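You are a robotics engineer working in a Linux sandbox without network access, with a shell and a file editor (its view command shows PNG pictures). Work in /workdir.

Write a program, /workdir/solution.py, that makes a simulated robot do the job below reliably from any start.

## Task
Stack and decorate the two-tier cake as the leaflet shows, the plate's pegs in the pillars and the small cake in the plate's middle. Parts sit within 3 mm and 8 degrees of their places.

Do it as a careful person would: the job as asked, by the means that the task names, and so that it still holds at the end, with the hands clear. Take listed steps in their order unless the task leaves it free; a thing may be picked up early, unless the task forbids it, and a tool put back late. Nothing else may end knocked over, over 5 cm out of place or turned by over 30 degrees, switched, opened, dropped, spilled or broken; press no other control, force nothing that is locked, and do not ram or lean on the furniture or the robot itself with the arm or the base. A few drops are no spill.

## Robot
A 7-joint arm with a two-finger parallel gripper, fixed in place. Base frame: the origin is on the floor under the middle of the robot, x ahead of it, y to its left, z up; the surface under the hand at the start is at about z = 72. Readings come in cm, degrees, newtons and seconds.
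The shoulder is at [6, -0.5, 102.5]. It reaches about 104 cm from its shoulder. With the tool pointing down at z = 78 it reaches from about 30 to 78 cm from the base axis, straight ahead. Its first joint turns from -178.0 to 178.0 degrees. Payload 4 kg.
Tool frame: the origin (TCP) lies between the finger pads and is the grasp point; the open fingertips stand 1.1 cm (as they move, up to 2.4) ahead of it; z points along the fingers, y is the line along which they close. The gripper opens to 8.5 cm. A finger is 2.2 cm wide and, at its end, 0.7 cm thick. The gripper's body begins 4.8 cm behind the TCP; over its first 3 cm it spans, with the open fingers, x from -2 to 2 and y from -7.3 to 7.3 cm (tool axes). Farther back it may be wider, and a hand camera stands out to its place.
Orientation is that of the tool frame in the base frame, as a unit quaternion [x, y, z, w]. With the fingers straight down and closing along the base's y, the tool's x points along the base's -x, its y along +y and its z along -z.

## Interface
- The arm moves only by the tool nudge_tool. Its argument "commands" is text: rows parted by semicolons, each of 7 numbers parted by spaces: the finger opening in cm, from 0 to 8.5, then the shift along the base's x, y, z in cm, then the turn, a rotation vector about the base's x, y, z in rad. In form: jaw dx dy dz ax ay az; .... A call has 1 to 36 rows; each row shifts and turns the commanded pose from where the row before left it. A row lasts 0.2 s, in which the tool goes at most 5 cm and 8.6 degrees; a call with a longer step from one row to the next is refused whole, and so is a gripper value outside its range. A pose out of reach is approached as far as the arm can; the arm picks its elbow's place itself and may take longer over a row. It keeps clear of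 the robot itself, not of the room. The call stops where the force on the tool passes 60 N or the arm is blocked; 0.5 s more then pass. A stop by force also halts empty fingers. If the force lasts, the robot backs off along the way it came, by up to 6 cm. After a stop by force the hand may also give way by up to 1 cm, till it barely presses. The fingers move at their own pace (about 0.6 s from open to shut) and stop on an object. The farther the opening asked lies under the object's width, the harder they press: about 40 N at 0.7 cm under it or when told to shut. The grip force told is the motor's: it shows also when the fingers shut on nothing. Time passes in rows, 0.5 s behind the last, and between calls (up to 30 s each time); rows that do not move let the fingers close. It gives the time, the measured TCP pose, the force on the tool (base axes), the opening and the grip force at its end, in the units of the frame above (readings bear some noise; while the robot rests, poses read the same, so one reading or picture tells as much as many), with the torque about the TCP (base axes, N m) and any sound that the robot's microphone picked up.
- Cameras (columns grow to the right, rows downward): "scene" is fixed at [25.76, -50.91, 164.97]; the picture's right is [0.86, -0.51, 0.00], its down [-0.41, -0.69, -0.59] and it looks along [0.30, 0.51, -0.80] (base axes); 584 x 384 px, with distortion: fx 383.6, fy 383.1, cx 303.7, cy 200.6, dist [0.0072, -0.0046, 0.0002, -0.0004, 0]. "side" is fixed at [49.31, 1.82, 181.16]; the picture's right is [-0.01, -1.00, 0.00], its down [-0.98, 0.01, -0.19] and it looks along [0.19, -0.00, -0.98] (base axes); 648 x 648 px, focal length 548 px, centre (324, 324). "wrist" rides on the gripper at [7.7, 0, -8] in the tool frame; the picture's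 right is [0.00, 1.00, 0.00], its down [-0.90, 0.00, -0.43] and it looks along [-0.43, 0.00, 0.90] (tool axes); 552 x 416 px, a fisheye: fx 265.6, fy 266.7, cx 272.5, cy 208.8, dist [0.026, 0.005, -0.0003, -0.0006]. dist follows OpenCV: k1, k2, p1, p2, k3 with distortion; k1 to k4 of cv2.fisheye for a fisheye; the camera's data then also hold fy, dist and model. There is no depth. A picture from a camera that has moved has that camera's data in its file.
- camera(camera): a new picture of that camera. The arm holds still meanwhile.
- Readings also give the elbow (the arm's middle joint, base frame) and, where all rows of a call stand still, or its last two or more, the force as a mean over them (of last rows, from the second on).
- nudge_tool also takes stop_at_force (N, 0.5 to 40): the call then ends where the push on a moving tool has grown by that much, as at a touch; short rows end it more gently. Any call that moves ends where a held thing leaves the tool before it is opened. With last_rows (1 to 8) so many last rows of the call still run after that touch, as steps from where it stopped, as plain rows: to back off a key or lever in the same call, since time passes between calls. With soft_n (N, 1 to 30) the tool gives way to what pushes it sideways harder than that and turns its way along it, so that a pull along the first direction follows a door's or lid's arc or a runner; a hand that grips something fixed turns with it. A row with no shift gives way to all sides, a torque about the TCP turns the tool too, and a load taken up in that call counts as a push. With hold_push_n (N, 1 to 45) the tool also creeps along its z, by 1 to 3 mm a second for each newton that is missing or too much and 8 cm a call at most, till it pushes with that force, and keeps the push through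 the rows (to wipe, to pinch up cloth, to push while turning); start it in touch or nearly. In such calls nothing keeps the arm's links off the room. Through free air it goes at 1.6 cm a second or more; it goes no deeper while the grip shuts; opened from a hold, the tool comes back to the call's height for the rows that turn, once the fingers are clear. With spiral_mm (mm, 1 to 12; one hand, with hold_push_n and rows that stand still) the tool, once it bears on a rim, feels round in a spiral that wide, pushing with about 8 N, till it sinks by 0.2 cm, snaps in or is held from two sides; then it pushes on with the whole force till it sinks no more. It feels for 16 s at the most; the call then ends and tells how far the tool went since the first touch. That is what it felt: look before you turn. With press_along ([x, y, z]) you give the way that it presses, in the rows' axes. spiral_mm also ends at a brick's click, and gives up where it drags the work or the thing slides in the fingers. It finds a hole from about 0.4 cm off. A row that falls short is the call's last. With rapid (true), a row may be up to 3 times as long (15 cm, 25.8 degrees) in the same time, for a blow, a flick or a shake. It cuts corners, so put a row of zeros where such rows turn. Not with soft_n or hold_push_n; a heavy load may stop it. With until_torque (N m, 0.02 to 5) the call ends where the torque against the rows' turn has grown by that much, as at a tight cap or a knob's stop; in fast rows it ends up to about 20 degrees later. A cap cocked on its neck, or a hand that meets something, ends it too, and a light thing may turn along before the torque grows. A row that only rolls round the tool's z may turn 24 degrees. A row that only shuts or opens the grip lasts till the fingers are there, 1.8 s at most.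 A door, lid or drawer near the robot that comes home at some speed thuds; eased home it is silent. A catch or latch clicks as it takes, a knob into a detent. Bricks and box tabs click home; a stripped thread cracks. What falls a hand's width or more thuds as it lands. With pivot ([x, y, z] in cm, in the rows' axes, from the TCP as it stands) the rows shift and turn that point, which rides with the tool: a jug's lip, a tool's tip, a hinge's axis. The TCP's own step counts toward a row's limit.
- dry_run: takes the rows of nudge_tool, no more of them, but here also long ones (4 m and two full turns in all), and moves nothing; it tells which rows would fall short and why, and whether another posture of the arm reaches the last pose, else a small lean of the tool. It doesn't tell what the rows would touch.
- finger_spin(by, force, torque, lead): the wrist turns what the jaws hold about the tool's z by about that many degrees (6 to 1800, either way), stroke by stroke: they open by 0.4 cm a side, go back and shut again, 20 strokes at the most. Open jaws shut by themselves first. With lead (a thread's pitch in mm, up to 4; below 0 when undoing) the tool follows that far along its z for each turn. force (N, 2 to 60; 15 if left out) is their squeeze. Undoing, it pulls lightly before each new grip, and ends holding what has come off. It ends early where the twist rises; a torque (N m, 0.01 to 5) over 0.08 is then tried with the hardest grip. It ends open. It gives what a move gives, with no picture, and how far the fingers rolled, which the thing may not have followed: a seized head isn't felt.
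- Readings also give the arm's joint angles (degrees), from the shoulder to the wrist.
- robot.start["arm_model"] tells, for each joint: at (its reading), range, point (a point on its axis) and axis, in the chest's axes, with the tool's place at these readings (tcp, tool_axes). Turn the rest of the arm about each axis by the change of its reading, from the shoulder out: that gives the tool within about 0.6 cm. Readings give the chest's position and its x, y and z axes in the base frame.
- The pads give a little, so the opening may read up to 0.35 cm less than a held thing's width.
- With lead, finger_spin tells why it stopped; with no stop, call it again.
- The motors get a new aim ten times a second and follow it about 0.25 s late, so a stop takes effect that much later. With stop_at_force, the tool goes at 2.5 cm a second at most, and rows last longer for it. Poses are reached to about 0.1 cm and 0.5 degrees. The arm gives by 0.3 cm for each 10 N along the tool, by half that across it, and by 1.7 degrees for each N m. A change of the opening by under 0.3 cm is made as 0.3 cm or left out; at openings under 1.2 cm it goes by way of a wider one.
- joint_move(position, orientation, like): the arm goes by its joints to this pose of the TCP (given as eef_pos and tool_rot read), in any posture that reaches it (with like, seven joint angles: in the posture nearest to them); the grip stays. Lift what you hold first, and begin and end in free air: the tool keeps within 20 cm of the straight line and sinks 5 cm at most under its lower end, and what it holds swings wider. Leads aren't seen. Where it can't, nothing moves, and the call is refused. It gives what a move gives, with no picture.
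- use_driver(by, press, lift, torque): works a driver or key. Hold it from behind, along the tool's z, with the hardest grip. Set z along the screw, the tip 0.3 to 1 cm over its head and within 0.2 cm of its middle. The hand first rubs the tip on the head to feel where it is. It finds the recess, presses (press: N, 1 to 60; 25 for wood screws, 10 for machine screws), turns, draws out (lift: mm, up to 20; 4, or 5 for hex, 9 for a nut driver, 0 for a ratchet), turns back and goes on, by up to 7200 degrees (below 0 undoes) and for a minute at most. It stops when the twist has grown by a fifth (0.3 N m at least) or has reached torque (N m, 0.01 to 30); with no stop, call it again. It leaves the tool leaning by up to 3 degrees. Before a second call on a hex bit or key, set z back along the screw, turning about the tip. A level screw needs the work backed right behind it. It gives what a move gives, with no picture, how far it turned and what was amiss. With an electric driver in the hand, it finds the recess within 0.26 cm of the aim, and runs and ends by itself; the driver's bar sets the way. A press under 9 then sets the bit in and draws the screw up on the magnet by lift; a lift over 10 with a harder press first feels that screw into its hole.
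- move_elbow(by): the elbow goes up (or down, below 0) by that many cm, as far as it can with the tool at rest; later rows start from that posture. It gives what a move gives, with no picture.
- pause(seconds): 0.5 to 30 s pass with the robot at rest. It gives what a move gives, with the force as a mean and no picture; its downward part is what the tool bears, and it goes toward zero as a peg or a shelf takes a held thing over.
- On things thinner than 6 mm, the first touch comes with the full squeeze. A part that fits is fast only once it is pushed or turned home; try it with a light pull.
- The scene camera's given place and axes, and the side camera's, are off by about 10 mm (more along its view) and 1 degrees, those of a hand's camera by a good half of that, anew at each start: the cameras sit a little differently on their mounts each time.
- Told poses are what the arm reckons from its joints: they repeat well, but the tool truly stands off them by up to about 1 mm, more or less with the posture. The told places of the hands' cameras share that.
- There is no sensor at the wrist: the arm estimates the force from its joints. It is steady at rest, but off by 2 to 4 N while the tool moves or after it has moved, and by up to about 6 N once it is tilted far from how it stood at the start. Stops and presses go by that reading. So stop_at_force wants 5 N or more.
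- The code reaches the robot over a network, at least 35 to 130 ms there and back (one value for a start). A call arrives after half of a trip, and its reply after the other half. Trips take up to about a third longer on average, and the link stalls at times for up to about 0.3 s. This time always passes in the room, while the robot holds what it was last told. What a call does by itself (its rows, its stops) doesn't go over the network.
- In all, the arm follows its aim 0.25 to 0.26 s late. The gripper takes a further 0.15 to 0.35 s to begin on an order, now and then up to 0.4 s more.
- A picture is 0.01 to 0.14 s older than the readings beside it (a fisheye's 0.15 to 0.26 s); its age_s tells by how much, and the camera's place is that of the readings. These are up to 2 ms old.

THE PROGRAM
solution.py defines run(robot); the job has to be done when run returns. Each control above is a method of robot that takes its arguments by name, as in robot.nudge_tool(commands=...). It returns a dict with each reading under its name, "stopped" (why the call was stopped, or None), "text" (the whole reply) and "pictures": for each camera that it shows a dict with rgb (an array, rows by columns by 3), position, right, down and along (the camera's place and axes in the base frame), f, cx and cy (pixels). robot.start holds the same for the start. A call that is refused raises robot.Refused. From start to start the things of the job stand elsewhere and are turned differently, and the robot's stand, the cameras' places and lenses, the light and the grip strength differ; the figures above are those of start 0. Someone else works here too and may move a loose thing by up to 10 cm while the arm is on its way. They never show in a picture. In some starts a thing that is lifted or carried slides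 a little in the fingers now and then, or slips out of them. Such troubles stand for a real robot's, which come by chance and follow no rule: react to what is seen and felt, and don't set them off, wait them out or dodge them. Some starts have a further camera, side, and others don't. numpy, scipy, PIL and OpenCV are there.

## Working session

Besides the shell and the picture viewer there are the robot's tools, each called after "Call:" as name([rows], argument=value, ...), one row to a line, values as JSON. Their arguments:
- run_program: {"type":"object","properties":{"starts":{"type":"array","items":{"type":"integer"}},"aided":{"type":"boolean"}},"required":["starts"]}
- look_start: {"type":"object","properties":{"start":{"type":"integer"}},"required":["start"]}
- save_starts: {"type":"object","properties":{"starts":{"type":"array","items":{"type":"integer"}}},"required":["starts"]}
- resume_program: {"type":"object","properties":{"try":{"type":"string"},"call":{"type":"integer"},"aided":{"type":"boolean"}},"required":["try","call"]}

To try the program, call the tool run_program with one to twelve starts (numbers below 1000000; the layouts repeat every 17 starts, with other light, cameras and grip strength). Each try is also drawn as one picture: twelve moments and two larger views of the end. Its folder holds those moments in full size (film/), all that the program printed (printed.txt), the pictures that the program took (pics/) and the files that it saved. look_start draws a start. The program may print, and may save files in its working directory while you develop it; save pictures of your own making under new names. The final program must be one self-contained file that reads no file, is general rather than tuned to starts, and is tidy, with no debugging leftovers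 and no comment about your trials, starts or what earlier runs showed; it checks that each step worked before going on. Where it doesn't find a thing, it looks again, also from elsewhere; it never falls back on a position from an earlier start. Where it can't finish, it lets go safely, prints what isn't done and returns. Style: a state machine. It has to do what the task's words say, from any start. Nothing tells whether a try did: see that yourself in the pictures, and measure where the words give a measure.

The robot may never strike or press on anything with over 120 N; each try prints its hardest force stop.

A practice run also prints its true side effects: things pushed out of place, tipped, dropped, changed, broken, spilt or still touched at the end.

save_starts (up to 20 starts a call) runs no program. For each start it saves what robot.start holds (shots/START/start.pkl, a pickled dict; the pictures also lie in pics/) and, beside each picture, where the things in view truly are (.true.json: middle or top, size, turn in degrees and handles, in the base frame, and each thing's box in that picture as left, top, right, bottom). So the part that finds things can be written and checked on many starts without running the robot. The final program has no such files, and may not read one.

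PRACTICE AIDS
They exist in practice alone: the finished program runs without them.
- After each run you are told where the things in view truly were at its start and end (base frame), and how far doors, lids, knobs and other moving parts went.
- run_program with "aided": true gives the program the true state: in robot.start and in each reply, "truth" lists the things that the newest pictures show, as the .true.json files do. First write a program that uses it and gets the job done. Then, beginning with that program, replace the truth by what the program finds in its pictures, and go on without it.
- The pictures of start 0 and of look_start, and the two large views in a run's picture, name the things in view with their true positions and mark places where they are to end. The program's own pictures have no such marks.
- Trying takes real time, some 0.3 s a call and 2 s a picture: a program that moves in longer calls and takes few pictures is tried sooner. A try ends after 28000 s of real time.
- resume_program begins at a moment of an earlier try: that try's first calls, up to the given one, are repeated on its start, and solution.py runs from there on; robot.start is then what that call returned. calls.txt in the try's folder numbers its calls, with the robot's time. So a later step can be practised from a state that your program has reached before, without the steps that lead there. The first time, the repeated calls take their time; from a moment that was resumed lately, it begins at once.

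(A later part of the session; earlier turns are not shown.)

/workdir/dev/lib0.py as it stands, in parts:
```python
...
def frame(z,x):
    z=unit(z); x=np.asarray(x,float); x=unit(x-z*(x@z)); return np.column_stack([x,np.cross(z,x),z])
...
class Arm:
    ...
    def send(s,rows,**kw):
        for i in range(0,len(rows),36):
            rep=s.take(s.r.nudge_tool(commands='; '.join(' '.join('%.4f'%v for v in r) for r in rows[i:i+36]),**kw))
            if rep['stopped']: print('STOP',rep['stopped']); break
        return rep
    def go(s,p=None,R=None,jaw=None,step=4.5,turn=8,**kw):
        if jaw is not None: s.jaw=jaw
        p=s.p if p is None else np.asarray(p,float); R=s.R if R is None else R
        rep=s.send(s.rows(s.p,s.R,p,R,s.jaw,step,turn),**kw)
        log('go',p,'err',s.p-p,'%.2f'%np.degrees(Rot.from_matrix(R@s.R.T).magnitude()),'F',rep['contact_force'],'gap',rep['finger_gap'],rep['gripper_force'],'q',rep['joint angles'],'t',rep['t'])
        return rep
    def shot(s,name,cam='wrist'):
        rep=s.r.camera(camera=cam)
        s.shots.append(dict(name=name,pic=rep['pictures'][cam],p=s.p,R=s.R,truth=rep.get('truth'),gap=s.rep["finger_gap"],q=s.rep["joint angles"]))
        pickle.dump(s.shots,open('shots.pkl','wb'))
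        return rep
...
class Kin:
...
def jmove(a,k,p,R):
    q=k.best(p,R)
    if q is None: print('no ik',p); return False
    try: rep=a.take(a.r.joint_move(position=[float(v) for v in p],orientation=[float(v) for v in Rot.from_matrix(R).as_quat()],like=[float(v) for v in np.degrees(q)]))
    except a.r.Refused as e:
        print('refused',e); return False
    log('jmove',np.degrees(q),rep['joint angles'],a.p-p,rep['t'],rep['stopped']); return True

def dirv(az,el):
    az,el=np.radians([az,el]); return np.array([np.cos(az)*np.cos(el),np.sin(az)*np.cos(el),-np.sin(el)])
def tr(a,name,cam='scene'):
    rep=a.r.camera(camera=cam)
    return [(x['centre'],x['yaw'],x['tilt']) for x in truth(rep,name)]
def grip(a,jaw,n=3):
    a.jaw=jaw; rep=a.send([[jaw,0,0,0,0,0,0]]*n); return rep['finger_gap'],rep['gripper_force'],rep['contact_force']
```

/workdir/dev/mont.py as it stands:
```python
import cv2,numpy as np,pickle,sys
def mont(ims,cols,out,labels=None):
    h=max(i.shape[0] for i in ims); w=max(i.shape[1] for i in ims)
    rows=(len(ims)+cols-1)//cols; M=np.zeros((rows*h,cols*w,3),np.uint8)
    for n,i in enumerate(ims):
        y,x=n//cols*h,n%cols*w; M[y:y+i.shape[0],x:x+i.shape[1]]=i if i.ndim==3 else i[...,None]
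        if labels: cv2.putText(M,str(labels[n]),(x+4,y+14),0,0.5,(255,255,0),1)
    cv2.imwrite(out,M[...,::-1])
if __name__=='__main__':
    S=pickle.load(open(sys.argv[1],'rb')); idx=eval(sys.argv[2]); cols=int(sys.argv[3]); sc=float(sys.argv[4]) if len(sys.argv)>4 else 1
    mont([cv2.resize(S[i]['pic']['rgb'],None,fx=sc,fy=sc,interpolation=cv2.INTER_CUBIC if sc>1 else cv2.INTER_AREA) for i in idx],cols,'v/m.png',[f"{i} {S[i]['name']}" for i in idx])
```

Call:
run_program(starts=[10], aided=true)

```text
start 10: the program ran to its end; ended at 95 s after 97 calls; force stops 0; side effects: cake upper broken; picture: runs/008_start10/film.png
truly, at the start (base frame, cm): large iced cake middle [61.5, -0.2, 76.8], turned 172.0 degrees; cake pillar middle [62.2, 31.4, 77.2], turned -89.0 degrees; cake pillar middle [54.9, 18.7, 74.1], turned 32.0 degrees; cake pillar middle [66.5, 19.1, 74.1], turned -22.0 degrees; cake pillar middle [58.8, 26.2, 74.1], turned -111.0 degrees; sugar rose middle [48.1, -16.5, 75.3], turned -34.0 degrees; separator plate middle [42.8, 24.5, 73.7], turned -48.0 degrees; small iced cake middle [45.6, -30.3, 75.6], turned -98.0 degrees; sugar wreath middle [40.1, -18.9, 73.6], turned 88.0 degrees; heart topper middle [61.9, -24.9, 73.7], turned -23.0 degrees; green prep board middle [53.5, -0.4, 73.6], turned -89.0 degrees
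truly, at the end (base frame, cm): large iced cake middle [61.5, -0.2, 76.8], turned 172.0 degrees; cake pillar middle [62.2, 31.4, 77.2], turned -89.0 degrees; cake pillar middle [54.9, 18.7, 74.1], turned 32.0 degrees; cake pillar middle [66.6, 19.1, 74.1], turned -22.0 degrees; cake pillar middle [58.8, 26.2, 74.1], turned -111.0 degrees; sugar rose middle [48.1, -16.5, 75.3], turned -34.0 degrees; separator plate middle [42.8, 24.5, 73.7], turned -48.0 degrees; small iced cake middle [50.3, -31.1, 75.4], turned -97.0 degrees; sugar wreath middle [40.1, -18.9, 73.6], turned 88.0 degrees; heart topper middle [61.9, -24.9, 73.7], turned -23.0 degrees; sugared doughnut middle [52.8, -56.9, 88.8]; cooking apple middle [47.1, -52.4, 66.6], turned -8.0 degrees; cooking apple middle [58.5, -51.7, 66.6], turned 2.0 degrees; green prep board middle [53.5, -0.4, 73.6], turned -89.0 degrees; sugared doughnut middle [62.0, -57.1, 88.8]; doughnut tray middle [57.5, -63.0, 87.8], turned -90.0 degrees
truly, parts that move: cooking apple basket slides from 0 (shut) to 250 (open) mm: 0 at the start, 0 to 0 on the way, 0 at the end
30 8.53 [([45.6, -30.3, 75.6], -98.0, 0)] [ 41.94 -29.71  76.64] [ 42.   -29.67  76.6 ]
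   8.1 (8.12, 0.1) [([45.7, -30.3, 75.6], -98.0, 0)]
   7.7 (7.71, 3.8) [([45.7, -30.4, 75.6], -98.0, 0)]
STOP stopped in row 4: the held thing left the tool; the commanded pose is now the measured one
  lift [-0.7, 1.3, -0.9] 7.64 0.1 [([46.0, -30.3, 75.6], -99.0, 0)] [ 41.98 -29.63  78.73]
45 8.53 [([46.4, -30.4, 75.6], -98.0, 0)] [ 42.79 -29.69  76.56] [ 42.75 -29.76  76.6 ]
   8.1 (8.2, 3.0) [([46.5, -30.3, 75.6], -98.0, 0)]
STOP stopped in row 1: the held thing left the tool; the commanded pose is now the measured one
   7.7 (7.76, 1.6) [([46.7, -30.3, 75.6], -98.0, 0)]
STOP stopped in row 1: the held thing left the tool; the commanded pose is now the measured one
   7.3 (7.41, 2.1) [([46.9, -30.4, 75.6], -98.0, 0)]
   6.9 (6.96, 5.2) [([47.0, -30.4, 75.6], -98.0, 0)]
STOP stopped in row 5: the held thing left the tool; the commanded pose is now the measured one
  lift [0.3, 0.8, -1.0] 6.8 0.1 [([47.4, -30.5, 75.6], -97.0, 0)] [ 42.67 -29.62  79.17]
20 8.48 [([47.8, -30.5, 75.6], -97.0, 0)] [ 44.27 -29.9   76.82] [ 44.29 -29.88  76.8 ]
   8.1 (8.12, 0.6) [([47.8, -30.5, 75.6], -97.0, 0)]
   7.7 (7.71, 3.2) [([47.9, -30.5, 75.6], -97.0, 0)]
   7.3 (7.32, 4.7) [([48.0, -30.6, 75.6], -97.0, 0)]
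STOP stopped in row 5: the held thing left the tool; the commanded pose is now the measured one
  lift [-1.5, 1.8, -0.5] 7.2 0.4 [([48.3, -30.6, 75.6], -98.0, 0)] [ 44.29 -29.91  79.68]
60 8.48 [([49.1, -30.8, 75.6], -98.0, 0)] [ 45.49 -30.09  76.6 ] [ 45.5  -30.17  76.6 ]
   8.1 (8.16, 2.5) [([49.1, -30.8, 75.6], -98.0, 0)]
   7.7 (7.71, 3.4) [([49.2, -30.8, 75.6], -99.0, 0)]
   7.3 (7.32, 4.0) [([49.4, -30.8, 75.6], -99.0, 0)]
STOP stopped in row 5: the held thing left the tool; the commanded pose is now the measured one
  lift [-0.9, 1.3, -0.7] 7.2 0.0 [([49.9, -30.9, 75.6], -97.0, 0)] [ 45.51 -30.14  79.2 ]
```

```bash
cd /workdir && python3 dev/mont.py runs/008_start10/shots.pkl "range(12)" 3 0.7; ls runs/008_start10/film;  python3 -c "
import pickle
S=pickle.load(open('runs/008_start10/shots.pkl','rb'))
for s in S: print(s['name'],s['gap'],[ {k:v for k,v in t.items() if k not in('name','box')} for t in s['truth'] if t['name']=='small iced cake'])"
```

```text
00_0s.png
01_13s.png
02_25s.png
03_31s.png
04_43s.png
05_49s.png
06_60s.png
07_65s.png
08_77s.png
09_83s.png
10_94s.png
11_95s.png
touch 8.53 [{'centre': [45.6, -30.3, 75.6], 'size': [10.6, 10.6, 5.3], 'yaw': -98.0, 'tilt': 0, 'foot_top_z': [73.0, 78.3]}]
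grip 7.71 [{'centre': [45.7, -30.4, 75.6], 'size': [10.6, 10.6, 5.3], 'yaw': -98.0, 'tilt': 0, 'foot_top_z': [73.0, 78.3]}]
lift 7.64 [{'centre': [46.0, -30.3, 75.6], 'size': [10.6, 10.6, 5.3], 'yaw': -99.0, 'tilt': 0, 'foot_top_z': [73.0, 78.3]}]
touch 8.53 [{'centre': [46.4, -30.4, 75.6], 'size': [10.6, 10.6, 5.3], 'yaw': -98.0, 'tilt': 0, 'foot_top_z': [73.0, 78.3]}]
grip 6.96 [{'centre': [47.0, -30.4, 75.6], 'size': [10.6, 10.6, 5.3], 'yaw': -98.0, 'tilt': 0, 'foot_top_z': [73.0, 78.3]}]
lift 6.8 [{'centre': [47.4, -30.5, 75.6], 'size': [10.6, 10.6, 5.3], 'yaw': -97.0, 'tilt': 0, 'foot_top_z': [73.0, 78.3]}]
touch 8.48 [{'centre': [47.8, -30.5, 75.6], 'size': [10.6, 10.6, 5.3], 'yaw': -97.0, 'tilt': 0, 'foot_top_z': [73.0, 78.3]}]
grip 7.32 [{'centre': [48.0, -30.6, 75.6], 'size': [10.6, 10.6, 5.3], 'yaw': -97.0, 'tilt': 0, 'foot_top_z': [73.0, 78.3]}]
lift 7.2 [{'centre': [48.3, -30.6, 75.6], 'size': [10.6, 10.6, 5.3], 'yaw': -98.0, 'tilt': 0, 'foot_top_z': [73.0, 78.3]}]
touch 8.48 [{'centre': [49.1, -30.8, 75.6], 'size': [10.6, 10.6, 5.3], 'yaw': -98.0, 'tilt': 0, 'foot_top_z': [73.0, 78.3]}]
grip 7.32 [{'centre': [49.4, -30.8, 75.6], 'size': [10.6, 10.6, 5.3], 'yaw': -99.0, 'tilt': 0, 'foot_top_z': [73.0, 78.3]}]
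lift 7.2 [{'centre': [49.9, -30.9, 75.6], 'size': [10.6, 10.6, 5.3], 'yaw': -97.0, 'tilt': 0, 'foot_top_z': [73.0, 78.3]}]
```

View /workdir/v/m.png

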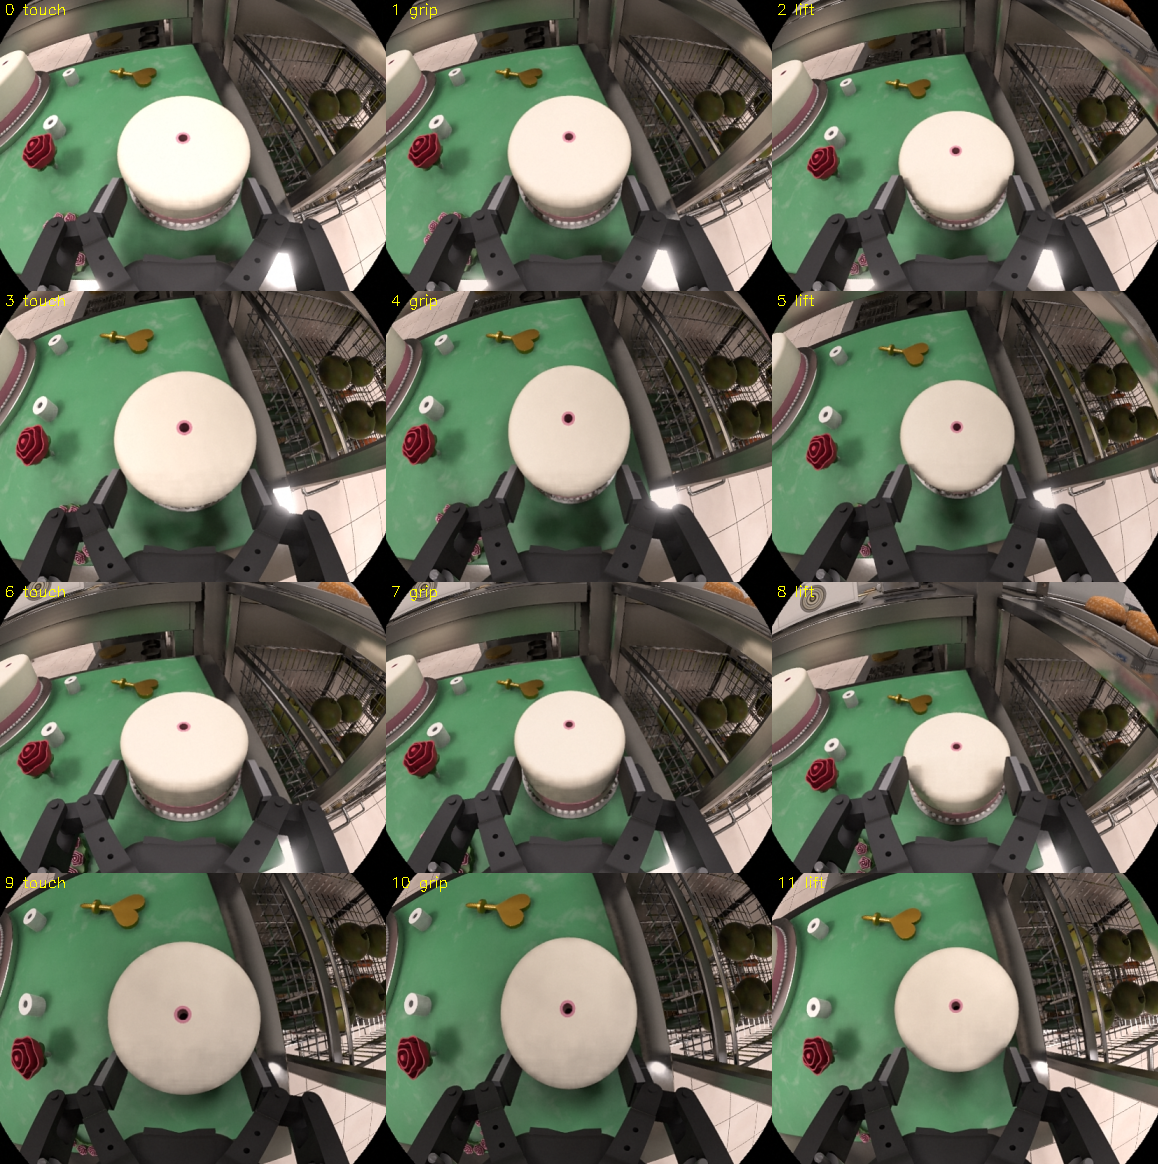

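```bash
cd /workdir && cat > dev/e1.py <<'EOF'
def run(robot):
    a=Arm(robot); k=Kin(robot.start); N='small iced cake'
    first=True
    for o0,o1,j in ((2.1,0.7,8.5),(2.0,-0.3,8.2),(1.6,0.5,8.2)):
        az=0
        c=np.array(tr(a,N,'wrist' if not first else 'side')[0][0]); h=dirv(az,0)
        D=frame([0,0,-1],h)
        p0=np.array([c[0],c[1],79.5])-(o0+1.1)*h; p1=np.array([c[0],c[1],75.7])-(o1+1.1)*h
        a.jaw=8.5
        if first: jmove(a,k,[*p0[:2],100],D); first=False
        a.go(p0+[0,0,2],D); a.go(p0,D,step=1)
        print(o0,o1,c)
        for i in range(1,5):
            r=a.go(p0+(p1-p0)*i/4,D,step=0.25); t=tr(a,N,'wrist'); print('  ',r['finger_gap'],r['gripper_force'],r['contact_force'],t,a.p,'edge %.2f'%(t[0][0][0]-a.p[0]-1.1))
        a.shot('down')
        g=grip(a,j,1); g=grip(a,j,2); print('  ',j,g[:2],tr(a,N,'wrist'))
        r=a.go(a.p+[0,0,1.5],D,step=0.4); print('  lift',r['contact_force'],r['finger_gap'],r['gripper_force'],tr(a,N,'wrist'),a.p); a.shot('lift')
        r=robot.pause(seconds=8); print('  ',r['contact_force'],r['finger_gap'],r['gripper_force'],tr(a,N,'wrist'))
        r=a.go(a.p+[0,0,-1.5],D,step=0.4)
        grip(a,8.5)
        a.go(a.p-4*h,D,step=0.5);  print('  back',tr(a,N,'wrist'),a.p); a.shot('back')
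        a.go(a.p+[0,0,8],D,step=1)
EOF
cat dev/lib0.py dev/e1.py > solution.py
```

```text
(no output)
```

Call:
run_program(starts=[10], aided=true)

```text
start 10: the program ran to its end; ended at 100 s after 79 calls; force stops 0; side effects: none; picture: runs/009_start10/film.png
truly, at the start (base frame, cm): large iced cake middle [61.5, -0.2, 76.8], turned 172.0 degrees; cake pillar middle [62.2, 31.4, 77.2], turned -89.0 degrees; cake pillar middle [54.9, 18.7, 74.1], turned 32.0 degrees; cake pillar middle [66.5, 19.1, 74.1], turned -22.0 degrees; cake pillar middle [58.8, 26.2, 74.1], turned -111.0 degrees; sugar rose middle [48.1, -16.5, 75.3], turned -34.0 degrees; separator plate middle [42.8, 24.5, 73.7], turned -48.0 degrees; small iced cake middle [45.6, -30.3, 75.6], turned -98.0 degrees; sugar wreath middle [40.1, -18.9, 73.6], turned 88.0 degrees; heart topper middle [61.9, -24.9, 73.7], turned -23.0 degrees; green prep board middle [53.5, -0.4, 73.6], turned -89.0 degrees
truly, at the end (base frame, cm): large iced cake middle [61.5, -0.2, 76.8], turned 172.0 degrees; cake pillar middle [62.2, 31.4, 77.2], turned -89.0 degrees; cake pillar middle [55.0, 18.7, 74.1], turned 32.0 degrees; cake pillar middle [66.6, 19.1, 74.1], turned -22.0 degrees; cake pillar middle [58.8, 26.2, 74.1], turned -111.0 degrees; sugar rose middle [48.1, -16.5, 75.3], turned -34.0 degrees; separator plate middle [42.8, 24.5, 73.7], turned -48.0 degrees; small iced cake middle [36.8, -30.4, 74.6], turned -99.0 degrees; sugar wreath middle [40.1, -18.9, 73.6], turned 88.0 degrees; heart topper middle [62.0, -24.9, 73.7], turned -23.0 degrees; cooking apple middle [47.1, -52.4, 66.6], turned -8.0 degrees; cooking apple middle [58.5, -51.7, 66.6], turned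 2.0 degrees; sugared doughnut middle [52.8, -56.9, 88.8]; cooking apple middle [47.9, -61.7, 66.6], turned -29.0 degrees; green prep board middle [53.5, -0.4, 73.6], turned -89.0 degrees; cooking apple basket middle [55.9, -61.8, 66.9], slid to 0.0 (shut 0.0, open 25.0)
truly, parts that move: cooking apple basket slides from 0 (shut) to 250 (open) mm: 0 at the start, 0 to 0 on the way, 0 at the end
[-1.4, 0.1, 4.9] [([45.7, -30.4, 75.4], -98.0, 0)] [ 42.81 -30.44  78.82] edge 1.79
   8.68 5.3 [-6.5, 0.5, 16.7] [([45.8, -30.4, 75.1], -98.0, 0)] [ 43.04 -30.42  78.18] edge 1.66
   8.81 7.9 [-12.0, 1.3, 28.5] [([45.9, -30.4, 74.7], -98.0, 0)] [ 43.26 -30.44  77.26] edge 1.54
   8.81 6.5 [-11.0, 1.0, 40.8] [([46.4, -30.5, 74.3], -97.0, 0)] [ 44.01 -30.42  76.41] edge 1.29
   8.5 (8.81, 6.4) [([46.4, -30.5, 74.2], -97.0, 0)]
  lift [-3.9, -3.5, 13.7] 8.76 5.1 [([46.4, -30.5, 74.3], -97.0, 0)] [ 44.04 -30.36  76.5 ]
   [-3.9, -3.5, 13.5] 8.76 5.5 [([46.4, -30.5, 74.3], -97.0, 0)]
  back [([43.6, -30.6, 74.2], -98.0, 0)] [ 41.19 -30.51  76.29]
STOP stopped in row 5: the held thing left the tool; the commanded pose is now the measured one
2.0 -0.3 [ 42.5 -30.1  74.6]
   8.53 0.0 [0.7, -0.8, 0.5] [([42.5, -30.1, 74.6], -98.0, 0)] [ 39.96 -30.05  78.53] edge 1.44
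   8.53 0.0 [0.1, -0.6, 0.9] [([42.5, -30.1, 74.6], -98.0, 0)] [ 40.55 -30.07  77.53] edge 0.85
   8.55 0.5 [-2.2, 0.1, 5.4] [([42.7, -30.1, 74.5], -98.0, 0)] [ 41.14 -30.23  77.09] edge 0.46
   8.6 3.0 [-5.1, 0.8, 24.2] [([43.2, -30.2, 74.3], -98.0, 0)] [ 41.86 -30.34  76.6 ] edge 0.24
   8.2 (8.53, 13.3) [([43.2, -30.2, 74.3], -98.0, 0)]
STOP stopped in row 4: the held thing left the tool; the commanded pose is now the measured one
  lift [-0.2, 0.7, 1.4] 8.2 1.0 [([43.2, -30.1, 74.5], -98.0, 0)] [ 41.84 -30.21  77.18]
   [-0.3, 0.9, 2.1] 8.2 0.7 [([43.2, -30.1, 74.5], -98.0, 0)]
  back [([39.6, -30.2, 74.3], -98.0, 0)] [ 38.22 -30.42  76.55]
STOP stopped in row 3: the held thing left the tool; the commanded pose is now the measured one
1.6 0.5 [ 39.4 -30.2  74.6]
   8.48 0.0 [-0.2, -0.5, 0.4] [([39.4, -30.2, 74.6], -99.0, 0)] [ 36.97 -30.24  78.58] edge 1.33
   8.48 0.2 [-0.7, -0.6, 0.5] [([39.4, -30.2, 74.6], -99.0, 0)] [ 37.2  -30.14  77.58] edge 1.10
   8.55 1.9 [-2.1, 0.1, 3.0] [([39.4, -30.2, 74.5], -99.0, 0)] [ 37.54 -30.24  77.07] edge 0.76
   8.6 3.7 [-7.7, 0.1, 28.5] [([39.5, -30.2, 74.2], -99.0, 0)] [ 37.72 -30.33  76.59] edge 0.68
   8.2 (8.53, 14.5) [([39.5, -30.1, 74.2], -99.0, 0)]
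STOP stopped in row 4: the held thing left the tool; the commanded pose is now the measured one
  lift [-0.6, 0.1, 2.5] 8.25 1.2 [([39.5, -30.2, 74.5], -99.0, 0)] [ 37.76 -30.25  77.21]
   [-0.6, -0.1, 2.9] 8.25 0.4 [([39.5, -30.2, 74.5], -99.0, 0)]
  back [([36.9, -30.4, 74.3], -99.0, 11)] [ 34.27 -30.39  76.21]
STOP stopped in row 3: the held thing left the tool; the commanded pose is now the measured one
```

```bash
cd /workdir && cat > dev/e1.py <<'EOF'
def run(robot):
    a=Arm(robot); k=Kin(robot.start); N='small iced cake'
    first=True
    for o0,o1,j in ((2.25,0.9,8.5),(2.25,0.0,8.2)):
        az=0
        c=np.array(tr(a,N,'wrist' if not first else 'side')[0][0]); h=dirv(az,0)
        D=frame([0,0,-1],h)
        p0=np.array([c[0],c[1],78.8])-(o0+1.1)*h; p1=np.array([c[0],c[1],75.6])-(o1+1.1)*h
        a.jaw=8.5
        if first: jmove(a,k,[*p0[:2],100],D); first=False
        a.go(p0+[0,0,2]-h,D); a.go(p0-h,D,step=1); a.go(p0,D,step=0.3)
        print(o0,o1,c)
        for i in range(1,5):
            r=a.go(p0+(p1-p0)*i/4,D,step=0.25); t=tr(a,N,'wrist'); print('  ',r['finger_gap'],r['gripper_force'],r['contact_force'],t,a.p,'edge %.2f'%(t[0][0][0]-a.p[0]-1.1))
            if r['contact_force'][2]>9: break
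        a.shot('down')
        g=grip(a,j,1); g=grip(a,j,2); print('  ',j,g[:2],tr(a,N,'wrist'))
        r=a.go(a.p+[0,0,1.5],D,step=0.4); print('  lift',r['contact_force'],r['finger_gap'],r['gripper_force'],tr(a,N,'wrist'),a.p); a.shot('lift')
        r=robot.pause(seconds=8); print('  ',r['contact_force'],r['finger_gap'],r['gripper_force'],tr(a,N,'wrist'))
        r=a.go(a.p+[0,0,-1.5],D,step=0.4)
        grip(a,8.5)
        a.go(a.p-3*h,D,step=0.5);  print('  back',tr(a,N,'wrist'),a.p); a.shot('back')
        a.go(a.p+[0,0,8],D,step=1)
EOF
cat dev/lib0.py dev/e1.py > solution.py
```

```text
(no output)
```

Call:
run_program(starts=[10], aided=true)

```text
start 10: the program ran to its end; ended at 68 s after 55 calls; force stops 0; side effects: none; picture: runs/010_start10/film.png
truly, at the start (base frame, cm): large iced cake middle [61.5, -0.2, 76.8], turned 172.0 degrees; cake pillar middle [62.2, 31.4, 77.2], turned -89.0 degrees; cake pillar middle [54.9, 18.7, 74.1], turned 32.0 degrees; cake pillar middle [66.5, 19.1, 74.1], turned -22.0 degrees; cake pillar middle [58.8, 26.2, 74.1], turned -111.0 degrees; sugar rose middle [48.1, -16.5, 75.3], turned -34.0 degrees; separator plate middle [42.8, 24.5, 73.7], turned -48.0 degrees; small iced cake middle [45.6, -30.3, 75.6], turned -98.0 degrees; sugar wreath middle [40.1, -18.9, 73.6], turned 88.0 degrees; heart topper middle [61.9, -24.9, 73.7], turned -23.0 degrees; green prep board middle [53.5, -0.4, 73.6], turned -89.0 degrees
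truly, at the end (base frame, cm): large iced cake middle [61.5, -0.2, 76.8], turned 172.0 degrees; cake pillar middle [62.2, 31.4, 77.2], turned -89.0 degrees; cake pillar middle [54.9, 18.7, 74.1], turned 32.0 degrees; cake pillar middle [66.6, 19.1, 74.1], turned -22.0 degrees; cake pillar middle [58.8, 26.2, 74.1], turned -111.0 degrees; sugar rose middle [48.1, -16.5, 75.3], turned -34.0 degrees; separator plate middle [42.8, 24.5, 73.7], turned -48.0 degrees; small iced cake middle [49.3, -30.3, 75.6], turned -92.0 degrees; sugar wreath middle [40.1, -18.9, 73.6], turned 88.0 degrees; heart topper middle [61.9, -24.9, 73.7], turned -23.0 degrees; cooking apple middle [47.1, -52.4, 66.6], turned -8.0 degrees; sugared doughnut middle [52.8, -56.9, 88.8]; cooking apple middle [58.5, -51.7, 66.6], turned 2.0 degrees; sugared doughnut middle [62.0, -57.1, 88.8]; green prep board middle [53.5, -0.4, 73.6], turned -89.0 degrees; cooking apple middle [47.9, -61.7, 66.6], turned -29.0 degrees
truly, parts that move: cooking apple basket slides from 0 (shut) to 250 (open) mm: 0 at the start, 0 to 0 on the way, 0 at the end
2.25 0.9 [ 45.6 -30.3  75.6]
   8.53 0.2 [-2.0, -1.0, 1.8] [([45.8, -30.3, 75.6], -97.0, 0)] [ 42.58 -30.29  78.  ] edge 2.12
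   8.53 0.7 [-1.1, -2.0, 1.4] [([46.1, -30.2, 75.6], -96.0, 0)] [ 42.89 -30.28  77.19] edge 2.11
   8.53 0.8 [-1.1, -0.7, 2.2] [([46.5, -30.3, 75.6], -96.0, 0)] [ 43.32 -30.34  76.42] edge 2.08
   8.53 0.3 [-0.3, -1.5, 2.3] [([46.8, -30.3, 75.6], -95.0, 0)] [ 43.59 -30.3   75.62] edge 2.11
   8.5 (8.53, 0.0) [([46.8, -30.3, 75.6], -95.0, 0)]
  lift [0.8, -0.9, -0.9] 8.53 0.0 [([46.8, -30.3, 75.6], -95.0, 0)] [ 43.56 -30.29  77.1 ]
   [0.9, -1.0, -0.7] 8.53 0.4 [([46.8, -30.3, 75.6], -95.0, 0)]
  back [([46.8, -30.3, 75.6], -95.0, 0)] [ 40.56 -30.29  75.61]
2.25 0.0 [ 46.8 -30.3  75.6]
   8.53 0.8 [-0.7, -0.4, 2.1] [([47.2, -30.3, 75.6], -94.0, 0)] [ 44.01 -30.34  78.02] edge 2.09
   8.53 0.9 [-1.2, 0.2, 1.7] [([47.8, -30.2, 75.6], -94.0, 0)] [ 44.6  -30.25  77.25] edge 2.10
   8.53 0.7 [-0.8, 0.0, 2.0] [([48.3, -30.3, 75.6], -93.0, 0)] [ 45.1  -30.31  76.37] edge 2.10
   8.53 1.0 [-1.1, 0.2, 1.7] [([48.9, -30.3, 75.6], -93.0, 0)] [ 45.72 -30.32  75.57] edge 2.08
   8.2 (8.2, 1.3) [([48.9, -30.3, 75.6], -92.0, 0)]
STOP stopped in row 3: the held thing left the tool; the commanded pose is now the measured one
  lift [-0.1, 0.5, -0.7] 8.16 0.3 [([49.2, -30.3, 75.6], -92.0, 0)] [ 45.74 -30.31  76.63]
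   [-0.3, 0.6, -1.2] 8.16 0.1 [([49.2, -30.3, 75.6], -92.0, 0)]
  back [([49.3, -30.3, 75.6], -92.0, 0)] [ 42.71 -30.37  75.14]
```

```bash
cd /workdir && cat > dev/e1.py <<'EOF'
def run(robot):
    a=Arm(robot); k=Kin(robot.start); N='small iced cake'
    first=True
    az=-10; h=dirv(az,0)
    def edge(el):
        t=tr(a,N,'wrist'); e=np.radians(el)
        return '%s edge %.2f'%(t[0],(np.array(t[0][0])-a.p)@h-1.1*np.cos(e)-1.1*np.sin(e))
    for el,o in ((35,1.3),(55,1.0),(30,None)):
        c=np.array(tr(a,N,'wrist' if not first else 'side')[0][0]); e=np.radians(el)
        D=frame(dirv(az,el),h+[0,0,1.]); fw=1.1*np.cos(e)+1.1*np.sin(e)
        a.jaw=8.5
        if o:
            p0=np.array([c[0],c[1],78.0+fw])-(o+fw)*h
            if first: jmove(a,k,[*p0[:2],100],frame(dirv(az,55),h+[0,0,1.])); first=False
            a.go(p0+[0,0,3],D); a.go(p0,D,step=1)
            print(el,o,c)
            for i in range(1,6):
                r=a.go(p0-[0,0,0.6*i],D,step=0.2); print('  ',r['finger_gap'],r['gripper_force'],r['contact_force'],a.p[2],edge(el))
                if r['contact_force'][2]>8: break
        else:
            p0=np.array([c[0],c[1],76.6])-(2.15+fw)*h
            a.go(p0-2*h+[0,0,4],D); a.go(p0-2*h,D); a.go(p0,D,step=0.3)
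            for j in (8.1,7.7,7.3,7.0): g=grip(a,j,2)
            print('lag',g,edge(el))
            r=a.send([[8.5,0,0,0,0,0,0],[8.5,*(1.2*h),0,0,0]]); a.jaw=8.5; print('  ',r['finger_gap'],r['gripper_force'],edge(el))
        a.shot('down')
        a.go(a.p-4*h,D,step=0.5);  print('  back',edge(el)); a.shot('back')
        a.go(a.p+[0,0,8],D,step=1)
EOF
cat dev/lib0.py dev/e1.py > solution.py
```

```text
(no output)
```

Call:
run_program(starts=[10], aided=true)

```text
start 10: the program ran to its end; ended at 56 s after 49 calls; force stops 0; side effects: none; picture: runs/011_start10/film.png
truly, at the start (base frame, cm): large iced cake middle [61.5, -0.2, 76.8], turned 172.0 degrees; cake pillar middle [62.2, 31.4, 77.2], turned -89.0 degrees; cake pillar middle [54.9, 18.7, 74.1], turned 32.0 degrees; cake pillar middle [66.5, 19.1, 74.1], turned -22.0 degrees; cake pillar middle [58.8, 26.2, 74.1], turned -111.0 degrees; sugar rose middle [48.1, -16.5, 75.3], turned -34.0 degrees; separator plate middle [42.8, 24.5, 73.7], turned -48.0 degrees; small iced cake middle [45.6, -30.3, 75.6], turned -98.0 degrees; sugar wreath middle [40.1, -18.9, 73.6], turned 88.0 degrees; heart topper middle [61.9, -24.9, 73.7], turned -23.0 degrees; green prep board middle [53.5, -0.4, 73.6], turned -89.0 degrees
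truly, at the end (base frame, cm): large iced cake middle [61.5, -0.2, 76.8], turned 172.0 degrees; cake pillar middle [62.2, 31.4, 77.2], turned -89.0 degrees; cake pillar middle [54.9, 18.7, 74.1], turned 32.0 degrees; cake pillar middle [66.6, 19.1, 74.1], turned -22.0 degrees; cake pillar middle [58.8, 26.2, 74.1], turned -111.0 degrees; sugar rose middle [48.1, -16.5, 75.3], turned -34.0 degrees; separator plate middle [42.8, 24.5, 73.7], turned -48.0 degrees; small iced cake middle [47.2, -30.6, 75.6], turned -100.0 degrees; sugar wreath middle [40.1, -18.9, 73.6], turned 88.0 degrees; heart topper middle [61.9, -24.9, 73.7], turned -23.0 degrees; cooking apple middle [47.1, -52.4, 66.6], turned -8.0 degrees; sugared doughnut middle [52.8, -56.9, 88.8]; green prep board middle [53.5, -0.4, 73.6], turned -89.0 degrees; cooking apple middle [58.5, -51.7, 66.6], turned 2.0 degrees; sugared doughnut middle [62.0, -57.1, 88.8]; cooking apple middle [47.9, -61.7, 66.6], turned -29.0 degrees
truly, parts that move: cooking apple basket slides from 0 (shut) to 250 (open) mm: 0 at the start, 0 to 0 on the way, 0 at the end
35 1.3 [ 45.6 -30.3  75.6]
   8.53 0.0 [-1.7, 0.9, 0.7] 78.89 ([45.6, -30.3, 75.6], -98.0, 0) edge 1.23
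   8.53 1.1 [-2.6, 1.0, 4.1] 78.44 ([45.7, -30.3, 75.6], -98.0, 0) edge 1.50
   8.55 0.5 [-2.6, 0.2, 7.0] 77.85 ([46.0, -30.3, 75.5], -99.0, 0) edge 1.67
   8.53 0.7 [-0.9, 0.7, 0.4] 76.84 ([46.3, -30.3, 75.6], -99.0, 0) edge 1.92
   8.53 0.0 [0.1, 1.2, 0.4] 76.57 ([46.3, -30.4, 75.6], -99.0, 0) edge 2.08
  back ([46.3, -30.4, 75.6], -99.0, 0) edge 6.04
55 1.0 [ 46.3 -30.4  75.6]
   8.53 0.7 [0.0, 2.8, 2.1] 79.05 ([46.3, -30.4, 75.6], -99.0, 0) edge 0.98
   8.55 0.8 [-1.0, 2.1, 5.4] 78.53 ([46.3, -30.4, 75.4], -99.0, 1) edge 1.09
   8.55 0.8 [-3.4, 0.7, 11.5] 77.95 ([46.5, -30.5, 75.2], -99.0, 2) edge 1.22
  back ([46.4, -30.5, 75.6], -99.0, 0) edge 5.04
lag (7.13, 6.1, [-1.6, 0.9, 4.0]) ([46.7, -30.5, 75.6], -100.0, 0) edge 2.61
   8.53 2.0 ([47.2, -30.6, 75.6], -100.0, 0) edge 1.85
  back ([47.2, -30.6, 75.6], -100.0, 0) edge 5.86
```

```bash
cd /workdir && cat > dev/e1.py <<'EOF'
def run(robot):
    a=Arm(robot); k=Kin(robot.start); N='small iced cake'
    first=True
    az=-10; h=dirv(az,0)
    def edge(el):
        t=tr(a,N,'wrist'); e=np.radians(el); g=a.rep['finger_gap']
        tip=1.1+np.sqrt(5.75**2-(3.7-(8.54-g)/2)**2)-4.4
        return 'gap %.2f f %.1f %s edge %.2f'%(g,a.rep['gripper_force'],t[0],(np.array(t[0][0])-a.p)@h-tip*np.cos(e)-1.1*np.sin(e))
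    for el,v in ((90,0.8),(30,0.8)):
        c=np.array(tr(a,N,'wrist' if not first else 'side')[0][0]); e=np.radians(el)
        D=frame(dirv(az,el),h+[0,0,1.]); fw=1.1*np.cos(e)+1.1*np.sin(e)
        a.jaw=8.5
        p0=np.array([c[0],c[1],76.2 if el>60 else 76.5])-(2.0+fw)*h
        if first: jmove(a,k,[*p0[:2],100],frame(dirv(az,55),h+[0,0,1.])); first=False
        a.go(p0-2*h+[0,0,6],D); a.go(p0-2*h,D); a.go(p0,D,step=0.3); print(el,edge(el))
        for n in range(3):
            for j in (8.1,7.7,7.3): g=grip(a,j,1)
            print('  shut',edge(el)); a.shot('shut')
            r=a.send([[8.5,*(v*h),0,0,0]]*3); a.jaw=8.5; a.shot('open'); print('  open',edge(el))
        for j in (8.1,7.7): g=grip(a,j,1)
        print('  hold',edge(el))
        a.go(a.p+[0,0,1.5],D,step=0.4); print('  lift',edge(el),a.rep['contact_force']); robot.pause(seconds=8); print('  wait',edge(el))
        if a.rep['gripper_force']<1: grip(a,8.5)
        a.go(a.p+[0,0,-1.5],D,step=0.4)
        r=a.send([[8.5,*(-v*h),0,0,0]]*4); a.jaw=8.5;  print('  back',edge(el)); a.shot('back')
        a.go(a.p-2*h,D,step=0.5);  print('  back',edge(el))
        a.go(a.p+[0,0,8],D,step=1)
EOF
cat dev/lib0.py dev/e1.py > solution.py
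```

```text
(no output)
```

Call:
run_program(starts=[10], aided=true)

```text
start 10: the program ran to its end; ended at 92 s after 87 calls; force stops 0; side effects: none; picture: runs/012_start10/film.png
truly, at the start (base frame, cm): large iced cake middle [61.5, -0.2, 76.8], turned 172.0 degrees; cake pillar middle [62.2, 31.4, 77.2], turned -89.0 degrees; cake pillar middle [54.9, 18.7, 74.1], turned 32.0 degrees; cake pillar middle [66.5, 19.1, 74.1], turned -22.0 degrees; cake pillar middle [58.8, 26.2, 74.1], turned -111.0 degrees; sugar rose middle [48.1, -16.5, 75.3], turned -34.0 degrees; separator plate middle [42.8, 24.5, 73.7], turned -48.0 degrees; small iced cake middle [45.6, -30.3, 75.6], turned -98.0 degrees; sugar wreath middle [40.1, -18.9, 73.6], turned 88.0 degrees; heart topper middle [61.9, -24.9, 73.7], turned -23.0 degrees; green prep board middle [53.5, -0.4, 73.6], turned -89.0 degrees
truly, at the end (base frame, cm): large iced cake middle [61.5, -0.2, 76.8], turned 172.0 degrees; cake pillar middle [62.2, 31.4, 77.2], turned -89.0 degrees; cake pillar middle [54.9, 18.7, 74.1], turned 32.0 degrees; cake pillar middle [66.6, 19.1, 74.1], turned -22.0 degrees; cake pillar middle [58.8, 26.2, 74.1], turned -111.0 degrees; sugar rose middle [48.1, -16.5, 75.3], turned -34.0 degrees; separator plate middle [42.8, 24.5, 73.7], turned -48.0 degrees; small iced cake middle [51.4, -31.3, 75.6], turned -97.0 degrees; sugar wreath middle [40.1, -18.9, 73.6], turned 88.0 degrees; heart topper middle [61.9, -24.9, 73.7], turned -23.0 degrees; sugared doughnut middle [52.8, -56.9, 88.8]; cooking apple middle [47.1, -52.4, 66.6], turned -8.0 degrees; cooking apple middle [58.5, -51.7, 66.6], turned 2.0 degrees; sugared doughnut middle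 [62.0, -57.1, 88.8]; doughnut tray middle [57.5, -63.0, 87.8], turned -90.0 degrees; green prep board middle [53.5, -0.4, 73.6], turned -89.0 degrees
truly, parts that move: cooking apple basket slides from 0 (shut) to 250 (open) mm: 0 at the start, 0 to 0 on the way, 0 at the end
90 gap 8.53 f 0.1 ([45.7, -30.3, 75.6], -98.0, 0) edge 2.09
  shut gap 7.32 f 4.9 ([45.9, -30.4, 75.6], -98.0, 0) edge 2.34
  open gap 8.53 f 0.5 ([47.4, -30.6, 75.6], -97.0, 0) edge 1.43
  shut gap 7.41 f 9.9 ([47.5, -30.7, 75.6], -96.0, 0) edge 1.53
  open gap 8.60 f 2.2 ([49.4, -30.9, 75.6], -95.0, 0) edge 1.05
  shut gap 7.56 f 10.3 ([49.5, -31.0, 75.7], -96.0, 0) edge 1.08
  open gap 8.53 f 0.6 ([51.1, -31.3, 75.6], -96.0, 0) edge 0.41
  hold gap 7.56 f 33.3 ([51.1, -31.3, 75.6], -96.0, 0) edge 0.39
STOP stopped in row 2: the held thing left the tool; the commanded pose is now the measured one
  lift gap 7.76 f 5.8 ([51.2, -31.3, 75.9], -96.0, 1) edge 0.43 [-0.9, -0.1, -1.6]
  wait gap 7.76 f 5.8 ([51.3, -31.3, 75.8], -96.0, 2) edge 0.53
  back gap 8.53 f 0.2 ([51.3, -31.4, 75.6], -96.0, 0) edge 3.74
  back gap 8.53 f 0.1 ([51.3, -31.4, 75.6], -96.0, 0) edge 5.74
30 gap 8.53 f 0.1 ([51.3, -31.4, 75.6], -96.0, 0) edge 2.02
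  shut gap 7.28 f 3.9 ([51.5, -31.4, 75.6], -96.0, 0) edge 1.82
  open gap 8.55 f 0.1 ([52.3, -31.5, 75.6], -96.0, 0) edge 0.60
  shut gap 7.41 f 6.8 ([52.5, -31.6, 75.6], -96.0, 0) edge 0.48
  open gap 8.55 f 0.6 ([53.6, -31.7, 75.7], -97.0, 0) edge -0.50
  shut gap 7.43 f 9.2 ([53.8, -31.8, 75.6], -96.0, 0) edge -0.61
  open gap 8.55 f 0.5 ([55.1, -32.0, 75.6], -96.0, 0) edge -1.34
  hold gap 7.76 f 5.1 ([55.3, -32.1, 75.6], -95.0, 0) edge -1.37
  lift gap 7.71 f 4.6 ([55.4, -32.0, 77.1], -95.0, 1) edge -1.39 [-0.7, 0.7, -3.5]
  wait gap 7.71 f 4.6 ([55.4, -32.0, 77.1], -95.0, 1) edge -1.39
  back gap 8.53 f 0.4 ([53.7, -31.8, 75.6], -95.0, 0) edge 0.40
  back gap 8.53 f 0.6 ([52.1, -31.5, 75.6], -96.0, 0) edge 0.80
```

```bash
cd /workdir && cat > dev/cam.py <<'EOF'
import numpy as np, cv2
class Cam:
    def __init__(s,pic):
        s.rgb=pic['rgb']; s.c=np.array(pic['position'],float); s.R=np.column_stack([pic['right'],pic['down'],pic['along']])
        s.f=np.array([pic['f'],pic.get('fy',pic['f'])]); s.pp=np.array([pic['cx'],pic['cy']]); s.k=np.array(pic.get('dist',[0,0,0,0,0]),float); s.fish=pic.get('model')=='fisheye'
    def proj(s,P):
        q=(np.asarray(P,float)-s.c)@s.R; r=np.hypot(q[...,0],q[...,1])+1e-9
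        if s.fish:
            t=np.arctan2(r,q[...,2]); t2=t*t; d=t*(1+t2*(s.k[0]+t2*(s.k[1]+t2*(s.k[2]+t2*s.k[3]))))
        else:
            t=r/q[...,2]; d=t*(1+s.k[0]*t*t+s.k[1]*t**4)
        return q[...,:2]*(d/r)[...,None]*s.f+s.pp
    def ray(s,uv):
        m=(np.asarray(uv,float)-s.pp)/s.f; d=np.hypot(m[...,0],m[...,1])+1e-9; t=d.copy()
        for _ in range(8): t2=t*t; t=d/(1+t2*(s.k[0]+t2*(s.k[1]+t2*(s.k[2]+t2*s.k[3]))))
        v=np.concatenate([m*(np.sin(t)/d)[...,None],np.cos(t)[...,None]],-1)
        return v@s.R.T
    def plane(s,o,u,v,half,res):
        n=int(half/res); g=np.arange(-n,n+1)*res
        P=np.array(o)+g[None,:,None]*np.array(u)+g[:,None,None]*np.array(v)
        uv=s.proj(P).astype(np.float32)
        return cv2.remap(s.rgb,uv[...,0],uv[...,1],cv2.INTER_CUBIC)
EOF
cat > dev/t1.py <<'EOF'
import pickle,sys; sys.path.insert(0,'dev')
from cam import *; from mont import mont
S=pickle.load(open(sys.argv[1],'rb')); ims=[];lab=[]
for i,s in enumerate(S):
    c=[t['centre'] for t in s['truth'] if t['name']=='small iced cake'][0]
    h=np.array([np.cos(-.1745),np.sin(-.1745),0]); r=np.array([h[1],-h[0],0])
    im=Cam(s['pic']).plane([c[0],c[1],c[2]+2.2],r,-h,7,0.05)
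    row=im[135:146].mean(0); m=np.where((row[:,0]>0.93*row[:,1])&(row[:,0]>110))[0]
    col=im[:,135:146].mean(1); m2=np.where((col[:,0]>0.93*col[:,1])&(col[:,0]>110))[0]
    ims.append(im); lab.append('%d %s w%.2f far%.2f'%(i,s['name'],len(m)*.05,7-m2[0]*.05))
print(lab)
mont(ims,7,'v/m.png',lab)
EOF
python3 dev/t1.py runs/012_start10/shots.pkl
```

```text
['0 shut w9.25 far4.05', '1 open w9.40 far4.55', '2 shut w8.35 far4.50', '3 open w8.10 far4.80', '4 shut w8.05 far4.75', '5 open w6.00 far5.10', '6 back w9.70 far3.45', '7 shut w7.50 far4.05', '8 open w7.90 far4.25', '9 shut w7.05 far4.20', '10 open w8.05 far4.45', '11 shut w7.45 far4.30', '12 open w8.05 far4.50', '13 back w7.65 far4.25']
```

View /workdir/v/m.png

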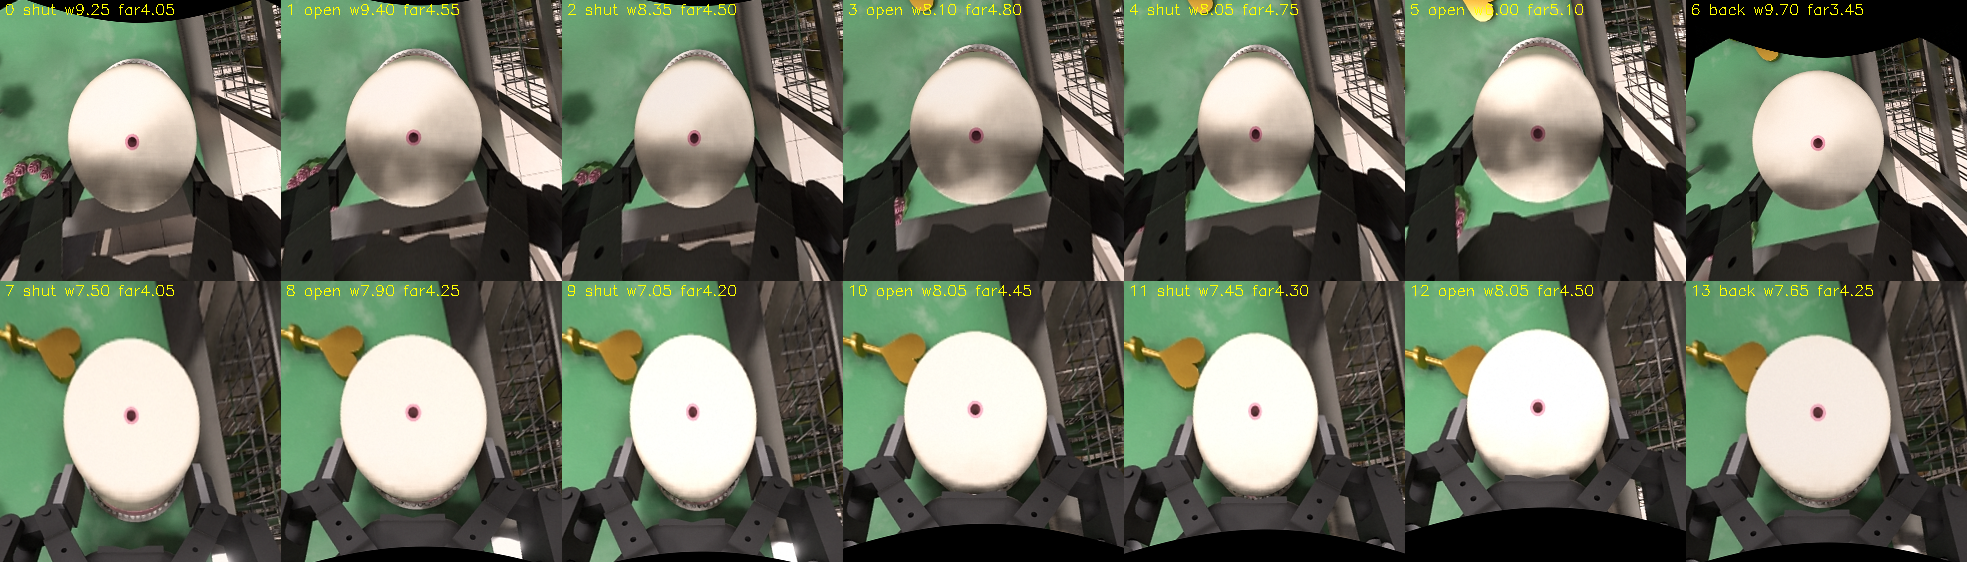

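```bash
cd /workdir && grep -o 'go \[[^]]*\].*gap [0-9.]* [0-9.]*' runs/008_start10/log.txt | sed 's/err \[[^]]*\]//' | awk 'NR%1==0' | cut -c1-90 | tail -24; python3 - <<'EOF'
import cv2,numpy as np
ims=[cv2.imread(f'runs/{r}_start10/film.png') for r in ('008','009','012')]
print(ims[0].shape)
cv2.imwrite('v/m.png',np.hstack([i[600:,640:] for i in ims]))
EOF
```

```text
go [ 40.98 -29.44  84.6 ]  0.45 F [-0.1, 1.2, -1.0] gap 8.53 0.0
go [ 40.98 -29.44  76.6 ]  0.24 F [-1.1, 1.1, 1.0] gap 8.53 0.2
go [ 40.98 -29.44  76.6 ]  0.32 F [-0.3, 0.3, 0.7] gap 8.53 0.0
go [ 42.75 -29.76  76.6 ]  0.25 F [-1.0, 0.5, -0.2] gap 8.53 0.1
go [ 42.65 -29.67  79.62]  0.27 F [0.3, 0.8, -1.0] gap 6.8 0.1
go [ 42.67 -29.62  76.27]  0.22 F [-0.7, 1.8, 2.1] gap 6.8 0.1
go [ 40.73 -29.31  76.22]  0.22 F [-0.5, 0.5, 0.1] gap 8.48 0.0
go [ 40.71 -29.24  84.26]  0.38 F [-1.1, 0.9, -0.5] gap 8.48 0.1
go [ 42.38 -29.54  84.8 ]  0.49 F [-2.4, 1.6, -0.1] gap 8.48 0.0
go [ 42.38 -29.54  76.8 ]  0.37 F [-2.1, 1.6, 1.1] gap 8.48 0.1
go [ 42.38 -29.54  76.8 ]  0.37 F [-1.4, 1.5, 0.2] gap 8.48 0.1
go [ 44.29 -29.88  76.8 ]  0.42 F [-1.3, 1.6, -0.4] gap 8.48 0.0
go [ 44.25 -30.    79.88]  0.23 F [-1.5, 1.8, -0.5] gap 7.2 0.4
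go [ 44.29 -29.91  76.78]  0.06 F [-2.9, 1.5, 1.5] gap 7.2 0.1
go [ 42.32 -29.59  76.8 ]  0.08 F [-0.8, 2.5, 0.4] gap 8.48 0.0
go [ 43.4  -29.88  84.76]  0.11 F [-1.1, 1.6, -0.9] gap 8.48 0.0
go [ 43.68 -29.84  84.6 ]  0.32 F [-0.3, 1.9, -0.6] gap 8.48 0.1
go [ 43.68 -29.84  76.6 ]  0.28 F [-0.2, -0.1, 0.1] gap 8.48 0.0
go [ 43.68 -29.84  76.6 ]  0.18 F [-0.4, -0.5, -1.4] gap 8.48 0.1
go [ 45.5  -30.17  76.6 ]  0.18 F [-1.5, 0.0, -0.4] gap 8.48 0.2
go [ 45.46 -30.16  79.67]  0.20 F [-0.9, 1.3, -0.7] gap 7.2 0.0
go [ 45.51 -30.14  76.3 ]  1.45 F [-4.1, 2.0, 22.4] gap 7.56 10.5
go [ 43.63 -30.07  77.65]  1.40 F [0.0, 0.9, -1.1] gap 8.53 0.1
go [ 43.51 -29.81  84.26]  0.33 F [0.4, -0.5, -1.2] gap 8.53 0.0
(1000, 1280, 3)
```

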